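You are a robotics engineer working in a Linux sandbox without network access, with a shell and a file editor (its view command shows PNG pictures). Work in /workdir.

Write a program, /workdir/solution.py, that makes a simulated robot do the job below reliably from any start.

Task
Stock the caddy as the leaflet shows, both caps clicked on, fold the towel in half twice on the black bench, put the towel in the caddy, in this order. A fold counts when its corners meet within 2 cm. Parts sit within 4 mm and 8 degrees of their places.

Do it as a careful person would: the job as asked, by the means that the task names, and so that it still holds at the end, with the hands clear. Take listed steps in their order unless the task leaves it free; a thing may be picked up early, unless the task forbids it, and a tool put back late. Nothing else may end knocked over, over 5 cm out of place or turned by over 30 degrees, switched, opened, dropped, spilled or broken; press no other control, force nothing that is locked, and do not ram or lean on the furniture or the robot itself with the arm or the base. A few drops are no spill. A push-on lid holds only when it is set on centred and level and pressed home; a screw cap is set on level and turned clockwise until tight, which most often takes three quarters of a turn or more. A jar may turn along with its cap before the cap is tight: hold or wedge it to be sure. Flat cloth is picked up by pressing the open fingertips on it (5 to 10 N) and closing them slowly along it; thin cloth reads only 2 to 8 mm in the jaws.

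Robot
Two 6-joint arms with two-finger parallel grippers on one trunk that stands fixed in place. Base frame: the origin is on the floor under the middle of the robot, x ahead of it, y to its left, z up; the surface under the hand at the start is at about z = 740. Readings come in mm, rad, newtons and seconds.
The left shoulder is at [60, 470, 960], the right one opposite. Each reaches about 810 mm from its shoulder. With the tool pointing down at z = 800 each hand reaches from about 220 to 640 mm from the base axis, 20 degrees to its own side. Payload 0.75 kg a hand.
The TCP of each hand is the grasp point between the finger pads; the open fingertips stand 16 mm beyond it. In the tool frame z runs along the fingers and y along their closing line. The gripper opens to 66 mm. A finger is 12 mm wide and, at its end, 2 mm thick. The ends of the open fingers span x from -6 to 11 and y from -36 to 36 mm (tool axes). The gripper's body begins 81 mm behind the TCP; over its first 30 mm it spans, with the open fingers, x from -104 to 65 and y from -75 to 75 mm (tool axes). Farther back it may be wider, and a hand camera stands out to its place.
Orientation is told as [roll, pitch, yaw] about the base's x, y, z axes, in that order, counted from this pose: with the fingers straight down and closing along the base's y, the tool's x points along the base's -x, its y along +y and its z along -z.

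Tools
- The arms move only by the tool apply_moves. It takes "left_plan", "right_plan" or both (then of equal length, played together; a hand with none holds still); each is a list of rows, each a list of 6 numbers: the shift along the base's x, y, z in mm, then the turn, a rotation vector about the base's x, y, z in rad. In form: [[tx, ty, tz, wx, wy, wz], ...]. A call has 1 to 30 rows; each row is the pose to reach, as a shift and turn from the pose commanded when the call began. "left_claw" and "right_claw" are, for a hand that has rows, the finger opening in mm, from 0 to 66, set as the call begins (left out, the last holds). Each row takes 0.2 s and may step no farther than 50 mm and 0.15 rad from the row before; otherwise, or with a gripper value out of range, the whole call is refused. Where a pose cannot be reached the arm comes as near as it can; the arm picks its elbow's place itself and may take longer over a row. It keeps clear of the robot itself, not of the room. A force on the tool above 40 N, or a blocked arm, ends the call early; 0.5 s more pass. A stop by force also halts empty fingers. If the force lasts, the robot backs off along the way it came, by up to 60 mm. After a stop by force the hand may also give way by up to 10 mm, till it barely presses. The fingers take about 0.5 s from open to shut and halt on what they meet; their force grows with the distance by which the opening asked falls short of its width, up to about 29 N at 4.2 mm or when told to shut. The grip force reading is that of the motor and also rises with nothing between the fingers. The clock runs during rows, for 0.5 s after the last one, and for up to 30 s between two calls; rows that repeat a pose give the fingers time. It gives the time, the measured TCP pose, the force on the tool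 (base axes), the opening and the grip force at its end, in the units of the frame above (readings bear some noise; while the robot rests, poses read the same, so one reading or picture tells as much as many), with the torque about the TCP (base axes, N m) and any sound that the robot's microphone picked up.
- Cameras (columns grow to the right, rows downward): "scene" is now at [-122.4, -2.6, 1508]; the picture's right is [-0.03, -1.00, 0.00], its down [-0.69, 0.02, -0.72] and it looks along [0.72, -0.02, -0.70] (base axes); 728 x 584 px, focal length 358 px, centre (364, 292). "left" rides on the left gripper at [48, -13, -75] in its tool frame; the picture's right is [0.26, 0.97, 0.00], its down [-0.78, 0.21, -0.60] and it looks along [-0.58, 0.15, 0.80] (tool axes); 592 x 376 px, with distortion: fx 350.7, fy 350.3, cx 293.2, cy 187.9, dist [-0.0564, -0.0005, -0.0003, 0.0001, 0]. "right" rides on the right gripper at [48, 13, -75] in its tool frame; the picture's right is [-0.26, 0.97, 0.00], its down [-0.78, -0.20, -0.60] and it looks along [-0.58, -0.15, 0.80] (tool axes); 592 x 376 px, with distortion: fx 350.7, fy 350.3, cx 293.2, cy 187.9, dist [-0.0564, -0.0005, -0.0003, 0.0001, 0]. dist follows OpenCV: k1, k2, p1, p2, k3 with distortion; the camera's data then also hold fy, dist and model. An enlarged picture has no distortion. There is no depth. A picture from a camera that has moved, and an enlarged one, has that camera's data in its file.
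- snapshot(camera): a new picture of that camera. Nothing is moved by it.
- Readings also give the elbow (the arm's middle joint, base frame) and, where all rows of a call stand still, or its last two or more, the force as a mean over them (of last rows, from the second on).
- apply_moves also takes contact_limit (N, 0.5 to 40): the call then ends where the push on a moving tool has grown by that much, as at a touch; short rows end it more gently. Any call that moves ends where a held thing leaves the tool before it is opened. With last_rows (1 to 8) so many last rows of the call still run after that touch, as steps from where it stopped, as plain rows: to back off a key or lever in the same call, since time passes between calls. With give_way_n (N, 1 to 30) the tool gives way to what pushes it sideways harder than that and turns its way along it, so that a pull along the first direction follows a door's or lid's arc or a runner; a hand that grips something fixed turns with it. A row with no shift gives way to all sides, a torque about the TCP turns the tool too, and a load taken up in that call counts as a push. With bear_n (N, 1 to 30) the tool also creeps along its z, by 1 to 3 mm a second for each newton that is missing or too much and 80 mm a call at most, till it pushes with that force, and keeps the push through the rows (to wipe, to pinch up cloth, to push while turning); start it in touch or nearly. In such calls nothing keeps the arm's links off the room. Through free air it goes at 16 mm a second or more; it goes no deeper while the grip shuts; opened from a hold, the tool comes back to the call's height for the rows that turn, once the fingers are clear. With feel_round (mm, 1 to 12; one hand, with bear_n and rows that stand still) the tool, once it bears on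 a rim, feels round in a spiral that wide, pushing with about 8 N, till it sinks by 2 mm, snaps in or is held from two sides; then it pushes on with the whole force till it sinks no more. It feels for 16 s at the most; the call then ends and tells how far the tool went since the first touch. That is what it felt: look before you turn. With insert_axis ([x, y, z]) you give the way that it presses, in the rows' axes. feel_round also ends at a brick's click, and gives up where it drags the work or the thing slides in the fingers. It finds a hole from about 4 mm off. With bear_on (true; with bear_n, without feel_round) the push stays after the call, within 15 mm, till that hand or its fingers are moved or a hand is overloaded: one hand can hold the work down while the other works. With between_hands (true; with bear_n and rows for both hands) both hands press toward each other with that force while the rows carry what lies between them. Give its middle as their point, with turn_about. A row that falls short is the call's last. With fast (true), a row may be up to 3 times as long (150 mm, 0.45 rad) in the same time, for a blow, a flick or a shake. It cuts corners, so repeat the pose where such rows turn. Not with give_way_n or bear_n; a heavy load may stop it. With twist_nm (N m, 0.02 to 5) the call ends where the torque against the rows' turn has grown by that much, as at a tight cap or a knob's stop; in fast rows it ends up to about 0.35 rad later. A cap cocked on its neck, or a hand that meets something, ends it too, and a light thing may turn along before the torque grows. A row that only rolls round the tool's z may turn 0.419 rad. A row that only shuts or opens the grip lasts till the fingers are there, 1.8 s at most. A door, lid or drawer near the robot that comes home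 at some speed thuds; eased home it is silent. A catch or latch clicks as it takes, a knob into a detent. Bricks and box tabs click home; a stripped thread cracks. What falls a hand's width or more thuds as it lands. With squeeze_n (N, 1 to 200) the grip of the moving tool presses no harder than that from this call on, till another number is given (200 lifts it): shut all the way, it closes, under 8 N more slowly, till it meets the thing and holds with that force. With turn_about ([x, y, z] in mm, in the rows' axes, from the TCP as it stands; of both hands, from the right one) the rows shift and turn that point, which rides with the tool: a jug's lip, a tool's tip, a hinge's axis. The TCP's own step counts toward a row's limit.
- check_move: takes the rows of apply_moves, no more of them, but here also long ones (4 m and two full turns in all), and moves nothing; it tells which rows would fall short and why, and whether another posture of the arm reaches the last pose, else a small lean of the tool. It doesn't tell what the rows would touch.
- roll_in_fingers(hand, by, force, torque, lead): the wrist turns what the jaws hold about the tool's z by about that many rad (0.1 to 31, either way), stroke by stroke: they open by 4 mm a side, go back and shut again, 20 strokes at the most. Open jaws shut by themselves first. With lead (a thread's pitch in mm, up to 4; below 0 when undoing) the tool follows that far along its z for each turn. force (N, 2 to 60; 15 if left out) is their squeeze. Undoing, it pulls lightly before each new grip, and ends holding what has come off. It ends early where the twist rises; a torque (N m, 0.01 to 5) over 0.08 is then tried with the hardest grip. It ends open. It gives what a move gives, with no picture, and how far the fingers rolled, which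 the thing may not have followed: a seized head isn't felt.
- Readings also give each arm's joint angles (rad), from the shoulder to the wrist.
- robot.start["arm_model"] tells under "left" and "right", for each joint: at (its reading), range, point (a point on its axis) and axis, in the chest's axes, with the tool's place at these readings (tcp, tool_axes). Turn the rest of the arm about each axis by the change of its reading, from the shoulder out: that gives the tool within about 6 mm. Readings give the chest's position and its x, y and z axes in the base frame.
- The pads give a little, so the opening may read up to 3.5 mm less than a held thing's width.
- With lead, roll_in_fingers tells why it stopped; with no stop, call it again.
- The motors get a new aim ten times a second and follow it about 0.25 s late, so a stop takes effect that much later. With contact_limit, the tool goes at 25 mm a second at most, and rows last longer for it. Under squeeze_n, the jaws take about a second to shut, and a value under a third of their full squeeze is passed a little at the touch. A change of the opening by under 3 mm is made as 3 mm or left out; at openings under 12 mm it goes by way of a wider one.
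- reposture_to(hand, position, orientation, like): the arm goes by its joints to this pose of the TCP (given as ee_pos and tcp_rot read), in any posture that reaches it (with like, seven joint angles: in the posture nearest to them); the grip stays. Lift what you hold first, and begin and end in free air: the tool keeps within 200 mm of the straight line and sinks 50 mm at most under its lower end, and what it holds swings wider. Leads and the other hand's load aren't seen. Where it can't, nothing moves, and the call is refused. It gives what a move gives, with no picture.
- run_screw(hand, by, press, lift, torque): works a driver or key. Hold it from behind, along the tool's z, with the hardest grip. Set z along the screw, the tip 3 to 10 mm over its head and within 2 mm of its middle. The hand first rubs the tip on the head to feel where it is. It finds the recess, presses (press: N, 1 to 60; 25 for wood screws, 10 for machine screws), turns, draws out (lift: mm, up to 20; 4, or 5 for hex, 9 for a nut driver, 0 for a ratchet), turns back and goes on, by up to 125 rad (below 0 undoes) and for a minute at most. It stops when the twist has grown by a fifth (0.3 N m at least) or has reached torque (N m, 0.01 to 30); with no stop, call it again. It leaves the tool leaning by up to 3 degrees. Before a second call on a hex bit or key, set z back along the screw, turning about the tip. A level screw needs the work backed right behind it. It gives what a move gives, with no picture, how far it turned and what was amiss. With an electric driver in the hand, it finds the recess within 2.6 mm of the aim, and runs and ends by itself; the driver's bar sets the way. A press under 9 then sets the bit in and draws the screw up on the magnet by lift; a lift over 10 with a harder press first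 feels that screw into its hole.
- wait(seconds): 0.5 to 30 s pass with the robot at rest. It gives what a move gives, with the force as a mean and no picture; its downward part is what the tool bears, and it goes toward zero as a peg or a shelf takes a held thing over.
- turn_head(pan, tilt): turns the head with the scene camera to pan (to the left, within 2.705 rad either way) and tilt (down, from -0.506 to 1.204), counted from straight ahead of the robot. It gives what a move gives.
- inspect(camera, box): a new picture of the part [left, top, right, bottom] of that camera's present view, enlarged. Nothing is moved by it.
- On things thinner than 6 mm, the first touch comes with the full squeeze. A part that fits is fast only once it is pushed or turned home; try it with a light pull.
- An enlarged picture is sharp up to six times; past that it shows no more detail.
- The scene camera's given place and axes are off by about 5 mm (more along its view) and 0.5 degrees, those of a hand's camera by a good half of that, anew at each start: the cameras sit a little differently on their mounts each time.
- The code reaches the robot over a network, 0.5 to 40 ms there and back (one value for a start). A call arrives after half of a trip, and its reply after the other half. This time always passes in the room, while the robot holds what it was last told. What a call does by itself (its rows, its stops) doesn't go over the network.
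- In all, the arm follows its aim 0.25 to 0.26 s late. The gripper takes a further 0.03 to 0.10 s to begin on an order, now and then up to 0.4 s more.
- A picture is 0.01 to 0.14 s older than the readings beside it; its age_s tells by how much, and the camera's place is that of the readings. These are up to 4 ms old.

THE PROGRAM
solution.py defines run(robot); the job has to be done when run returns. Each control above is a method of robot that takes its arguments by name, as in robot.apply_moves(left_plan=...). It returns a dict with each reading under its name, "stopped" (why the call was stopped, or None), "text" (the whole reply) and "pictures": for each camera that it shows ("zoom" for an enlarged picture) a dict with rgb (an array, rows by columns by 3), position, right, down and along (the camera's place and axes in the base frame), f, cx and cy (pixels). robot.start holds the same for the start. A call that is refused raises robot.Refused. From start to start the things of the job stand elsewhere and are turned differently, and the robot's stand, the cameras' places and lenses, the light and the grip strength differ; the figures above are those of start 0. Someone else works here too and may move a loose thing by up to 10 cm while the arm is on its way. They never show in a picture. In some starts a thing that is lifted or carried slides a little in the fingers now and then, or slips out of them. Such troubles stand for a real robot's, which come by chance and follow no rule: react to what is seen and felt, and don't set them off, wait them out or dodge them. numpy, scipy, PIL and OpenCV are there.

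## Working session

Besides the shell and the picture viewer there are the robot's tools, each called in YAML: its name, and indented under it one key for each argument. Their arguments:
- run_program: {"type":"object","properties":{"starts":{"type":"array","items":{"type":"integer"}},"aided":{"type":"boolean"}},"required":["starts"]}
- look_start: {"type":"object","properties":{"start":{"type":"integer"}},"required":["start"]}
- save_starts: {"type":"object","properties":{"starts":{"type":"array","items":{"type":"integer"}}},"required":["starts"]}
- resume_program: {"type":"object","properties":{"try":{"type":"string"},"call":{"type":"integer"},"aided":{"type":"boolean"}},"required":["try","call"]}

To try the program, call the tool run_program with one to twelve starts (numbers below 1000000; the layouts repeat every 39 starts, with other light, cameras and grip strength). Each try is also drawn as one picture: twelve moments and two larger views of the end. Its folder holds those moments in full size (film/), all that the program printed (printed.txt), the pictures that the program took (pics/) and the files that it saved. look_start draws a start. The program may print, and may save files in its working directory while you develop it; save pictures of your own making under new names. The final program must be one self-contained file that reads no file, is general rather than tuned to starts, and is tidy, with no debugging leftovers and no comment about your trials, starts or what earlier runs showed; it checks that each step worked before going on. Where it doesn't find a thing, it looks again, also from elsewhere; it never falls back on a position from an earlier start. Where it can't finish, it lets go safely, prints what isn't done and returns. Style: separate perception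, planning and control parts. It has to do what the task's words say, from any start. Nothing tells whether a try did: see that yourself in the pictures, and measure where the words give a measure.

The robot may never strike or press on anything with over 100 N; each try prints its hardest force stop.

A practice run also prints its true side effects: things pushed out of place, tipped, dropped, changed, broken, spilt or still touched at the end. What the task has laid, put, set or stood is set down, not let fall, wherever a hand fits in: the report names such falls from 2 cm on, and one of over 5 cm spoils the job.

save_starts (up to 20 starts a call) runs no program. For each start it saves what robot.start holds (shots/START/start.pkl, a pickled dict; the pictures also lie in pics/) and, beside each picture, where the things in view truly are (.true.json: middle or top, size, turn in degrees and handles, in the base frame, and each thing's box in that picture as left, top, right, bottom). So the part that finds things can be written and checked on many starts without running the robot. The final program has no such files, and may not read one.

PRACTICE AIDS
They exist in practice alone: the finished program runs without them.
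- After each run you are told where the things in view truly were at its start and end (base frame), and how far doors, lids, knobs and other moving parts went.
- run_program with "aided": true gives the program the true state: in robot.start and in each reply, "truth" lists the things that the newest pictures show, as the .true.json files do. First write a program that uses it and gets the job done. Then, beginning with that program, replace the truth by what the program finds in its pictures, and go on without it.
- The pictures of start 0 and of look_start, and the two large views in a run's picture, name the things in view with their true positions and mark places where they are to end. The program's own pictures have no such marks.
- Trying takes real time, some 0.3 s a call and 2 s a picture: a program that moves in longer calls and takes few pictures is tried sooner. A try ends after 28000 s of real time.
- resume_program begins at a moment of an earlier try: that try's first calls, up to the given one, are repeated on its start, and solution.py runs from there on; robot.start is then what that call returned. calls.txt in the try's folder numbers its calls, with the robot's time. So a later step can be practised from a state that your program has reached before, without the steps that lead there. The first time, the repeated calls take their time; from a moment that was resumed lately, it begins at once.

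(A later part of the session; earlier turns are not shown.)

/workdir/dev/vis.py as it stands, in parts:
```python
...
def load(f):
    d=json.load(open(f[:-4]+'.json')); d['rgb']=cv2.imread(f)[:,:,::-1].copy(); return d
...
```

View /workdir/tmp/m.png

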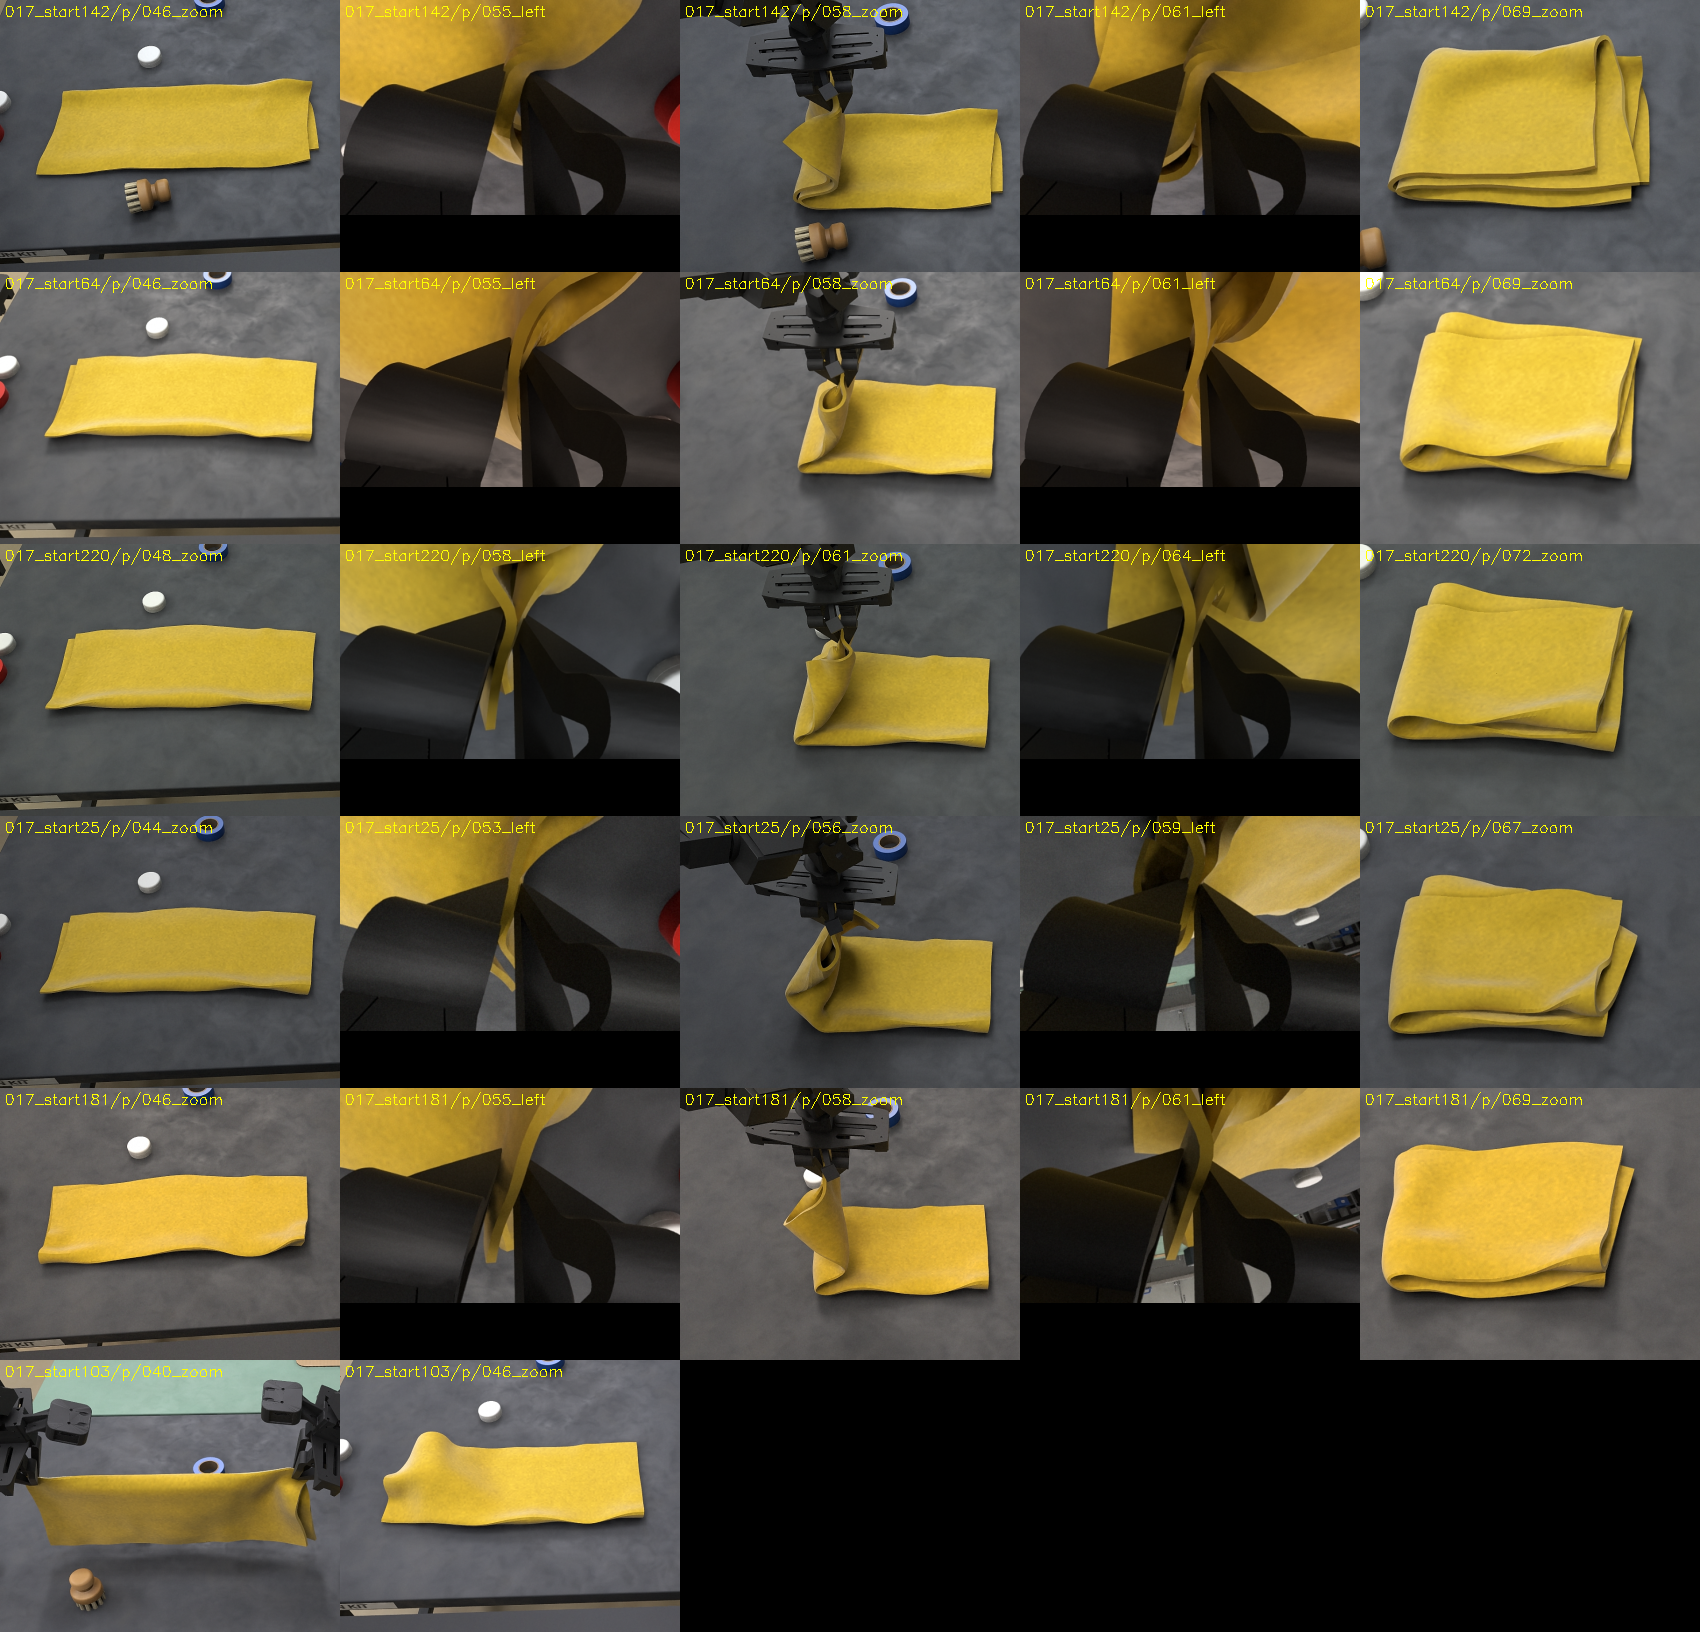

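```bash
cd /workdir; cat mk2.sh; cat src/a_geom.py src/k_kin.py src/p_ctl.py src/dev.py
```

```text
#!/bin/bash
cd /workdir; f=""; for a in "$@"; do f="$f src/$a.py"; done; cat $f > solution.py; python3 -m py_compile solution.py; rm -rf /tmp/var_*; date
"""Stocks the clean-up caddy, folds the towel twice and lays it in the caddy.

Lengths are in mm, angles in rad, places in the robot's base frame.
The file has four parts: geometry, perception, planning and control.
"""
import cv2
import numpy as np
from scipy.spatial.transform import Rotation

# ======================================================================
# Geometry
# ======================================================================

UP = np.array([0.0, 0.0, 1.0])
TOOL_DOWN = np.diag([-1.0, 1.0, -1.0])
SIDES = {"left": 1.0, "right": -1.0}


class Failure(Exception):
    """A step cannot be done."""


def vec(*values):
    return np.array(values, float)


def norm(v):
    return float(np.linalg.norm(v))


def unit(v):
    return np.asarray(v, float) / max(norm(v), 1e-9)


def turn(w):
    """Rotation matrix of a rotation vector."""
    return cv2.Rodrigues(np.asarray(w, float))[0]


def turn_of(matrix):
    """Rotation vector of a rotation matrix."""
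    return Rotation.from_matrix(matrix).as_rotvec()


def turn_between(a, b):
    """The smallest rotation that takes direction a to direction b."""
    axis = np.cross(unit(a), unit(b))
    return turn(unit(axis) * np.arctan2(norm(axis), unit(a) @ unit(b)))


def heading(v):
    return float(np.arctan2(v[1], v[0]))


def along(angle):
    return vec(np.cos(angle), np.sin(angle), 0.0)


def wrap(angle):
    return (angle + np.pi) % (2 * np.pi) - np.pi


def at_height(point, z):
    return vec(point[0], point[1], z)


def tool_axes(yaw, lean=0.0, roll=0.0):
    """Tool orientation: the fingers lean toward the heading yaw and close across it."""
    return turn([0, 0, yaw]) @ turn([0, -lean, 0]) @ turn([roll, 0, 0]) @ TOOL_DOWN


class Chain:
    """Kinematics of one arm, and how its soft joints trail their aim."""

    MOVING = [0, 1, 3, 4, 5, 6]

    def __init__(self, start, side):
        model = start["arm_model"][side]
        origin, axes = np.array(start["chest position"]), np.array(start["chest axes"])
        self.home = np.array(model["at"])[self.MOVING]
        self.limits = np.array(model["range"])[self.MOVING]
        self.points = np.array(model["point"])[self.MOVING] @ axes + origin
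        self.axes = [unit(a) for a in np.array(model["axis"])[self.MOVING] @ axes]
        self.tcp = np.array(model["tcp"]) @ axes + origin
        self.tool = turn(turn_of((np.array(model["tool_axes"]) @ axes).T))
        self.shoulder = self.points[1]
        self.hand_length = norm(self.tcp - self.points[4])
        self.length = norm(self.points[2] - self.shoulder) + norm(self.points[4] - self.points[2])

    def stretch(self, position, rotation):
        """How far the wrist is from the shoulder at this pose, as a share of the arm's length."""
        return norm(position - self.hand_length * rotation[:, 2] - self.shoulder) / self.length

    def forward(self, joints):
        """TCP, tool axes and Jacobian at these joint angles."""
        rot, shift, points, axes = np.eye(3), np.zeros(3), [], []
        for point, axis, angle in zip(self.points, self.axes, joints - self.home):
            points.append(rot @ point + shift)
            axes.append(rot @ axis)
            step = turn(axis * angle)
            shift = shift + rot @ (point - step @ point)
            rot = rot @ step
        tcp, axes = rot @ self.tcp + shift, np.array(axes)
        return tcp, rot @ self.tool, np.vstack([np.cross(axes, tcp - np.array(points)).T, axes.T])

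    def inverse(self, position, rotation, joints):
        """Joint angles for a pose, found from a nearby posture."""
        joints = np.array(joints, float)
        outward = position - self.hand_length * rotation[:, 2] - self.shoulder
        position = position - outward * max(0.0, 1 - 0.992 * self.length / norm(outward))
        for _ in range(25):
            tcp, axes, jacobian = self.forward(joints)
            error = np.r_[position - tcp, 200 * turn_of(rotation @ axes.T)]
            if np.abs(error).max() < 0.03:
                break
            jacobian[3:] *= 200
            step = np.linalg.solve(jacobian.T @ jacobian + 25 * np.eye(6), jacobian.T @ error)
            joints = np.clip(joints + step * min(1.0, 0.4 / np.abs(step).max()), *self.limits.T)
        return joints

    def trailing(self, position):
        """Per joint: its sag under gravity, and half the width of its friction band."""
        radius = norm((position - self.shoulder)[:2])
        sag = vec(0, 1.5 + 0.036 * radius, 9.5, 0, 1.5, 0)
        band = vec(4.5, 0.5 + 0.024 * radius, 8.5, 2.5, 2.0, 4.0)
        return sag / 1000, band / 1000


# ======================================================================
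# Control
# ======================================================================

class Arm:
    """One arm's state: what it reads, what it was told, and where it truly is."""

    def __init__(self, rig, side):
        self.rig, self.side = rig, side
        self.chain = Chain(rig.readings, side)
        self.aim = None
        self.aim_known = False
        self.skew = np.eye(3)
        self.offset = np.zeros(3)

    def read(self, name):
        return self.rig.readings[f"{self.side}_{name}"]

    @property
    def opening(self):
        return self.read("opening")

    def read_pose(self):
        rotation = Rotation.from_euler("xyz", self.read("tcp_rot")).as_matrix() @ TOOL_DOWN
        return np.array(self.read("ee_pos"), float), rotation

    def pose(self):
        """The true pose: the reading, corrected by what the hand camera last showed."""
        position, rotation = self.read_pose()
        return position + self.offset, self.skew @ rotation

    def joints(self):
        return self.chain.inverse(*self.read_pose(), np.array(self.read("joint angles"))[Chain.MOVING])

    def guess_aim(self, pushing=0.0):
        """Reckon the commanded pose anew, after the robot changed it by itself."""
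        position = self.read_pose()[0]
        joints = self.joints() - self.chain.trailing(position)[0]
        position, rotation, _ = self.chain.forward(joints)
        self.aim, self.aim_known = (position - pushing * UP, rotation), False

    def aims_for(self, poses):
        """Commands that bring the tool through these true poses despite sag and friction."""
        joints = self.joints()
        sag, band = self.chain.trailing(self.read_pose()[0])
        lag = joints - self.chain.inverse(*self.aim, joints)
        drag = np.clip((sag - lag) / band, -1, 1)
        rest = lag - (sag - band * drag)
        aims = []
        for position, rotation in poses:
            target = self.chain.inverse(position - self.offset, self.skew.T @ rotation, joints)
            drag = np.clip(drag + (target - joints) / 0.003, -1, 1)
            if self.aim_known:
                rest = rest * np.exp(-np.abs(target - joints) / 0.05)
            sag, band = self.chain.trailing(position)
            aims.append(self.chain.forward(target - (sag - band * drag) - rest)[:2])
            joints = target
        return aims


class Rig:
    """The robot's controls, in absolute poses."""

    def __init__(self, robot):
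        self.robot, self.readings = robot, robot.start
        self.calls = 0  # dev
        self.arms = {side: Arm(self, side) for side in SIDES}
        self.left, self.right = self.arms["left"], self.arms["right"]
        for arm in self.arms.values():
            arm.guess_aim()

    def call(self, control, **arguments):
        reply = getattr(self.robot, control)(**arguments)
        if "left_ee_pos" in reply:
            self.readings = reply
        dev_call(self, control, arguments, reply)  # dev
        return reply

    def anchor(self, arm):
        """Make the commanded pose known again. The hand must be in free air."""
        if arm.aim_known:
            return
        position, rotation = arm.aim
        angles = Rotation.from_matrix(rotation @ TOOL_DOWN).as_euler("xyz")
        try:
            reply = self.call("reposture_to", hand=arm.side, position=position.tolist(),
                              orientation=angles.tolist(), like=arm.read("joint angles"))
            arm.aim_known = not reply["stopped"]
        except self.robot.Refused:
            pass

    def send(self, aims, **options):
        """Play commanded poses, a list for each arm, in calls of 30 rows at the most."""
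        count = len(next(iter(aims.values())))
        for first in range(0, count, 30):
            plans = {}
            for arm, poses in aims.items():
                plans[f"{arm.side}_plan"] = [
                    np.r_[position - arm.aim[0], turn_of(rotation @ arm.aim[1].T)].tolist()
                    for position, rotation in poses[first:first + 30]]
            reply = self.call("apply_moves", **plans, **options)
            for arm, poses in aims.items():
                arm.aim = poses[min(first + 30, count) - 1]
                if reply["stopped"]:
                    arm.aim, arm.aim_known = arm.read_pose(), False
                elif "bear_n" in options or f"{arm.side} hand out of reach" in reply["text"]:
                    arm.guess_aim(options.get("bear_n", 0.0))
            if reply["stopped"]:
                break
        return reply

    def follow(self, paths, speed=150.0, **options):
        """Move one or both tools through true waypoints, starting and ending gently."""
        routes = {arm: [arm.pose()] + list(path) for arm, path in paths.items()}
        lengths = np.max([[max(norm(b[0] - a[0]), 270 * norm(turn_of(b[1] @ a[1].T)), 1e-3)
                           for a, b in zip(route, route[1:])] for route in routes.values()], axis=0)
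        marks = np.r_[0, np.cumsum(lengths)]
        stations, done = [], 0.0
        while done < marks[-1]:
            done = min(marks[-1], done + min(0.2 * speed, 8 + done, 4 + 0.5 * (marks[-1] - done)))
            stations.append(done)
        aims = {}
        for arm, route in routes.items():
            poses = []
            for station in stations:
                i = min(np.searchsorted(marks, station) - 1, len(lengths) - 1)
                share, (p, r), (q, s) = (station - marks[i]) / lengths[i], route[i], route[i + 1]
                poses.append((p + share * (q - p), turn(share * turn_of(s @ r.T)) @ r))
            aims[arm] = arm.aims_for(poses)
        return self.send(split_long_steps(aims), **options)

    def move(self, arm, position, rotation=None, **options):
        rotation = arm.pose()[1] if rotation is None else rotation
        return self.follow({arm: [(position, rotation)]}, **options)

    def settle(self, targets, within=1.5, tries=4):
        """Nudge the tools till their readings are at the targets; tells the error left."""
        for attempt in range(tries + 1):
            errors = {arm: max(norm(p - arm.pose()[0]), 100 * norm(turn_of(r @ arm.pose()[1].T)))
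                      for arm, (p, r) in targets.items()}
            astray = {arm: [targets[arm]] for arm in targets if errors[arm] > within}
            if not astray or attempt == tries:
                break
            self.follow(astray)
        dev_log("settled", attempt, list(errors.values()))  # dev
        return max(errors.values())

    def stay(self, arms, rows=1, **options):
        return self.send({arm: [arm.aim] * rows for arm in arms}, **options)

    def claw(self, arms, opening, rows=1, **options):
        return self.stay(arms, rows, **{f"{arm.side}_claw": float(opening) for arm in arms}, **options)


def split_long_steps(aims):
    """Put in rows wherever a step between commanded poses is too long for one row."""
    result = {arm: [] for arm in aims}
    last = {arm: arm.aim for arm in aims}
    for row in zip(*aims.values()):
        steps = {arm: (p - last[arm][0], turn_of(r @ last[arm][1].T)) for arm, (p, r) in zip(aims, row)}
        count = 1 + int(max(max(norm(shift) / 48, norm(w) / 0.14) for shift, w in steps.values()))
        for arm, (shift, w) in steps.items():
            p, r = last[arm]
            result[arm] += [(p + shift * k / count, turn(w * k / count) @ r) for k in range(1, count + 1)]
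            last[arm] = result[arm][-1]
    return result


import json, pickle, time, os
_LOG = None
TRUTH = []
def dev_log(*a):
    global _LOG
    if _LOG is None: _LOG = open('log.txt', 'w')
    def f(x):
        if isinstance(x, (np.ndarray, float, np.floating)): return np.round(x, 1 if np.abs(x).max(initial=0) > 20 else 2).tolist()
        if isinstance(x, (list, tuple)): return [f(y) for y in x]
        return x
    print(*[f(x) for x in a], file=_LOG, flush=True)
def dev_call(rig, control, arguments, reply):
    rig.calls += 1
    if 'truth' in reply: TRUTH[:] = reply['truth']
    if 'left_ee_pos' in reply:
        extra = [l for l in reply['text'].split('\n') if not l.startswith(('left_', 'right_', 'chest', 'head', 'time', 'left j', 'right j', 'stops so'))]
        opts = {k: v for k, v in arguments.items() if not k.endswith('plan') and k not in ('like', 'position', 'orientation')}
        hs = [h for h in SIDES if h + '_plan' in arguments or arguments.get('hand') == h]
        dev_log(' #', rig.calls, reply['time_s'], control[:5], *[x for h in hs for x in (h[0].upper(), reply[h + '_ee_pos'], 'F', reply[h + '_force'], 'op', reply[h + '_opening'])], opts or '', extra or '')
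    for name, pic in reply.get('pictures', {}).items():
        os.makedirs('p', exist_ok=True)
        cv2.imwrite(f'p/{rig.calls:03d}_{name}.png', pic['rgb'][:, :, ::-1])
        d = {k: np.asarray(v).tolist() for k, v in pic.items() if k != 'rgb'}
        d['readings'] = {k: v for k, v in rig.readings.items() if k.startswith(('left_', 'right_'))}
        d['camera'] = arguments.get('camera'); d['truth'] = reply.get('truth')
        json.dump(d, open(f'p/{rig.calls:03d}_{name}.json', 'w'))
def truth(name, key=None): return [t for t in TRUTH if t['name'] == name and (key is None or key in t)]
def variant(n, tag):
    for i in range(999):
        try: os.makedirs(f'/tmp/var_{tag}/{i}'); return i % n
        except FileExistsError: pass
def dev_zoom(rig, pts):
    c = rig.robot.start['pictures'].get('scene') or rig.call('snapshot', camera='scene')['pictures']['scene']
    d = np.array(pts, float) - c['position']; z = d @ c['along']
    u = np.stack([c['cx'] + c['f'] * (d @ c['right']) / z, c['cy'] + c['f'] * (d @ c['down']) / z], -1)
    rig.call('inspect', camera='scene', box=[int(x) for x in (*np.maximum(u.min(0), 0), *np.minimum(u.max(0), (728, 584)))])
```

```bash
cd /workdir; cat src/x_lib.py src/x_dir.py; cat dev/res.sh
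```

```text
def corners(rig,tag=''):
    rig.call('snapshot',camera='scene'); t=truth('towel')[0]; C=np.array(t['own_corners']); dev_log('TOWEL',tag,C,t['top_z'],t['lies_open']); return C
def TIP(r): return r@vec(2.5+8.5*np.clip(-r[2,0]*6,-1,1),0,16)
def tips(rig,paths,**o): return rig.follow({a:[(p-TIP(r),r) for p,r in path] for a,path in paths.items()},**o)
def pinch(rig,spots,op,force,slow=6,top=746,need=1.5):
    A=list(spots); G={a:at_height(p,top+8)-TIP(r) for a,(p,r) in spots.items()}; O={a:spots[a][1] for a in A}
    rig.follow({a:[(G[a]+40*UP,O[a]),(G[a],O[a])] for a in A},**{a.side+'_claw':op for a in A})
    rig.settle({a:(G[a],O[a]) for a in A})
    rig.follow({a:[(G[a]-7*UP,O[a])] for a in A})
    rig.stay(A,6,bear_n=force,insert_axis=[0,0,-1]); T={a:a.pose()[0] for a in A}
    if len(A)==1: rig.call('snapshot',camera='right')
    rig.claw(A,0,8,bear_n=force,squeeze_n=slow,insert_axis=[0,0,-1]); rig.claw(A,0,1,squeeze_n=200)
    P={a:a.pose()[0] for a in A}
    rig.follow({a:[(P[a]+[0,0,30],O[a])] for a in A},speed=60)
    dev_log('RES pinch',[(T[a]-G[a]).round() for a in A],[(P[a]-T[a]).round() for a in A],'op',[a.opening for a in A])
    for a in A: rig.anchor(a)
    return min(a.opening for a in A)>need
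def lay(rig,ends,length,d,tilt,base,top,extra=40):
    paths={}
    for a,(e,r) in ends.items():
        w=np.cross(d,UP)*-tilt; P=[]
        for t in np.linspace(0,1,12):
            h=(length+10)*(1-t)**1.25; P.append((at_height(e-d*(length+extra)*(1-t),base+top+h),turn(w*t)@r))
        paths[a]=P
    tips(rig,{a:P[:1] for a,P in paths.items()},speed=100); rig.stay(list(ends),5)
    C=corners(rig,'hang'); m=C.mean(0); dev_zoom(rig,[m+[-100,230,-20],m+[-100,-230,-20],m+[100,230,230],m+[100,-230,230]])
    tips(rig,{a:P[1:] for a,P in paths.items()},speed=80)
    return C
def away(rig,A,d,op=24):
    rig.claw(A,op,2)
    for i in range(2):
        if not rig.follow({a:[(a.pose()[0]+d*10+[0,0,60],a.pose()[1])] for a in A},speed=80)['stopped']: break
    for a in A: rig.anchor(a)
    rig.follow({a:[(vec(330,SIDES[a.side]*420,980),tool_axes(0))] for a in A})
def spread(C): return round(max(norm((a-b)[:2]) for a in C for b in C))
def clear_parts(rig):
    L=rig.left; k=0
    rig.call('snapshot',camera='scene')
    for t in sorted([t for t in TRUTH if 'size' in t and 'centre' in t and t['name'] not in('caddy','leaflet')],key=lambda t:-t['size'][2]):
        c=np.array(t['centre'])
        if 300<c[0]<560 and c[1]<470:
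            r=tool_axes(0); g=at_height(c,740+max(20,t['size'][2]-15)); h=vec(290+70*k,520,g[2]+1); k+=1
            rig.follow({L:[(g+90*UP,r),(g,r)]},left_claw=66,speed=240); rig.claw([L],0,2)
            rig.follow({L:[(g+75*UP,r),(h+75*UP,r),(h,r)]},speed=240); rig.claw([L],66,1); rig.move(L,h+80*UP,speed=240)
def first_fold(rig,sign,y0,off=4.5,skew=0):
    A=list(rig.arms.values()); L,R=rig.left,rig.right; sg={L:1,R:-1}; X=vec(1,0,0); dg=np.radians
    rig.follow({a:[(vec(380,SIDES[a.side]*300,930),tool_axes(0))] for a in A},speed=200)
    C=corners(rig); mid={L:(C[0]+C[3])/2,R:(C[1]+C[2])/2}; n=unit(mid[L]-mid[R]); yaw=heading(n)-np.pi/2
    S={a:(mid[a]-sg[a]*n*16-(sign*off+sg[a]*skew)*X,tool_axes(yaw-sg[a]*np.pi/2)) for a in A}
    if not pinch(rig,S,54,9): return
    tips(rig,{a:[(at_height(S[a][0],900),S[a][1])] for a in A},speed=80)
    w=norm(S[L][0]-S[R][0])/2
    lay(rig,{a:(vec(485 if sign>0 else 370,y0+sg[a]*w,0),turn([0,-dg(15)*(sign<0),0])@tool_axes(-sg[a]*np.pi/2,dg(32)*(a is R))) for a in A},135,X*sign,0 if sign>0 else dg(10),740,12,25)
    away(rig,A,X*sign); C=corners(rig); dev_zoom(rig,[[300,y0+240,740],[300,y0-240,740],[540,y0+240,760],[540,y0-240,760]])
    dev_log('RES F1',C[3]-C[0],C[2]-C[1],'at',C[0],C[1]); return C
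def run(robot):
    rig=Rig(robot); v=variant(6,'f'); dev_log('VARIANT',v); dg=np.radians
    A=list(rig.arms.values()); L,R=rig.left,rig.right; sg={L:1,R:-1}; X=vec(1,0,0); Y=vec(0,1,0)
    for a in A: rig.anchor(a)
    sign,op,reach,inset,rho,rise,tilt,end=V=[(1,60,46,70,6,90,0,12),(-1,60,46,70,6,90,0,12),(-1,60,46,40,6,90,0,12),(-1,50,36,70,6,120,20,22),(-1,60,46,40,6,120,20,30),(-1,50,36,20,6,90,0,12)][v]; dev_log('RES',V)
    clear_parts(rig); C=first_fold(rig,sign,215)
    if C is None: return
    n=unit(C[0]+C[3]-C[1]-C[2]); d=np.cross(n,UP)*sign; y=heading(n)-np.pi/2
    e=(C[0]+C[3])/2+d*inset; t=(C[1]+C[2])/2+d*inset
    r=turn(np.cross(UP,n)*dg(rho))@tool_axes(y)
    if not pinch(rig,{L:(e+n*(op/2-reach),r)},op,12,top=750): return
    rig.call('snapshot',camera='left'); H=corners(rig); dev_log('RES held',H[0]-L.pose()[0],H[3]-L.pose()[0])
    p=L.pose()[0]+TIP(r); E=at_height(t+n*reach,758+end); P=[]
    for s in np.linspace(.05,1,20):
        q=p+(E-p)*s; q[2]=np.interp(s,[0,.2,.5,.88,1],[p[2],750+rise,750+rise,758+end+4,758+end]); P.append((q,turn([dg(tilt)*s,0,0])@tool_axes(y,dg(8+tilt)*s)))
    tips(rig,{L:P[:10]},speed=90); dev_zoom(rig,[[300,420,740],[300,0,740],[540,420,900],[540,0,900]])
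    tips(rig,{L:P[10:]},speed=90); H=corners(rig); dev_log('RES end',H[0]-E,H[3]-E,'moved',H[1]-C[1],H[2]-C[2]); rig.call('snapshot',camera='left')
    rig.claw([L],30,2); H=corners(rig); dev_log('RES open',H-H[1])
    p,r=L.pose(); rig.follow({L:[(p-n*50,r),(p-n*50+60*UP,r)]},speed=60)
    away(rig,[L],X*0); H=corners(rig); dev_zoom(rig,[[320,240,740],[320,-40,740],[540,240,760],[540,-40,760]])
    dev_log('RES F2',spread(H),H-H[1])
#!/bin/bash
# usage: res.sh runprefix [pattern]
cd /workdir/runs; for d in ${1}_*; do echo "$(grep -h VARIANT $d/log.txt | awk '{printf "%02d",$2}') $d $(grep -hE "^(${2:-RES})" $d/log.txt | sed 's/RES//; s/\.0\b//g; s/, /,/g' | tr '\n' '|')"; done | sort
```

```bash
cd /workdir; python3 - <<'E'
import json,glob,numpy as np
for s in range(39):
    T=json.load(open(glob.glob(f'shots/{s}/pics/*scene.true.json')[0]))
    T=T if isinstance(T,list) else T.get('things',T)
    P=[(t['name'],np.round(t['centre'][:2]).astype(int).tolist()) for t in T if 'size' in t and 'centre' in t and t['name'] not in('caddy','leaflet')]
    bad=[p for p in P if 315<p[1][0]<560 and p[1][1]<410]
    tw=[t for t in T if t['name']=='towel'][0]; cd=[t for t in T if t['name']=='caddy' and 'top' in t]
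    if len(bad)<=2: print(s,len(P),bad,np.mean(tw['own_corners'],0).round(),cd[0]['top'] if cd else None)
print(json.dumps(T)[:2500])
E
```

```text
1 6 [('red tape roll', [540, 407]), ('blue tape roll', [335, 242])] [416. -21. 743.] [360.0, -375.0, 744.0]
3 6 [('peg cap', [552, 327])] [366. -23. 743.] [360.0, -375.0, 744.0]
9 6 [('blue tape roll', [387, 243]), ('peg cap', [434, 389])] [448.  -6. 743.] [360.0, -375.0, 744.0]
15 6 [('blue tape roll', [426, 238]), ('peg cap', [333, 224])] [462. -35. 743.] [460.0, -375.0, 744.0]
18 6 [('waste bag roll', [318, 216]), ('peg cap', [321, 313])] [386. -18. 743.] [360.0, -375.0, 744.0]
23 6 [('blue tape roll', [450, 245])] [429. -36. 743.] [410.0, -375.0, 744.0]
27 6 [('blue tape roll', [342, 334]), ('waste bag roll', [481, 223])] [467. -22. 743.] [460.0, -375.0, 744.0]
37 6 [('blue tape roll', [478, 237]), ('peg cap', [356, 302])] [512. -41. 743.] [460.0, -375.0, 744.0]
[{"name": "round brush", "centre": [323.0, 252.0, 768.0], "size": [44.0, 44.0, 56.0], "yaw": 32.0, "tilt": 0, "foot_top_z": [740.0, 796.0], "box": [246, 252, 266, 274]}, {"name": "red tape roll", "centre": [356.0, 358.0, 749.0], "size": [52.0, 52.0, 19.0], "yaw": 57.0, "tilt": 0, "foot_top_z": [740.0, 759.0], "box": [208, 247, 231, 267]}, {"name": "blue tape roll", "centre": [456.0, 348.0, 749.0], "size": [52.0, 52.0, 19.0], "yaw": -45.0, "tilt": 0, "foot_top_z": [740.0, 759.0], "box": [217, 219, 238, 238]}, {"name": "waste bag roll", "centre": [408.0, 265.0, 770.0], "size": [31.0, 31.0, 60.0], "yaw": 152.0, "tilt": 0, "foot_top_z": [740.0, 800.0], "box": [243, 224, 261, 247]}, {"name": "peg cap", "centre": [475.0, 168.0, 748.0], "size": [38.0, 38.0, 16.0], "yaw": 14.0, "tilt": 0, "foot_top_z": [740.0, 756.0], "box": [284, 214, 297, 227]}, {"name": "peg cap", "centre":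 [553.0, 228.0, 748.0], "size": [38.0, 38.0, 16.0], "yaw": 79.0, "tilt": 0, "foot_top_z": [740.0, 756.0], "box": [265, 195, 278, 208]}, {"name": "towel", "centre": [419.0, -76.0, 743.0], "corners": [[544.0, 136.0, 743.0], [248.0, 118.0, 743.0], [285.0, -282.0, 743.0], [582.0, -264.0, 743.0]], "top_z": 746.0, "own_corners": [[248.0, 118.0, 743.0], [285.0, -282.0, 743.0], [582.0, -264.0, 743.0], [544.0, 136.0, 743.0]], "lies_open": 1.0, "box": [302, 187, 454, 289]}, {"name": "black bench", "top": [564.0, -80.0, 740.0], "size": [638.0, 1210.0], "yaw": 0.0}, {"name": "caddy", "top": [410.0, -425.0, 744.0], "size": [200.0, 234.0], "yaw": -90.0}, {"name": "caddy", "centre": [448.0, -425.0, 790.0], "size": [216.0, 325.0, 100.0], "yaw": -90.0, "tilt": 0, "foot_top_z": [740.0, 840.0], "box": [445, 160, 548, 267]}]
```

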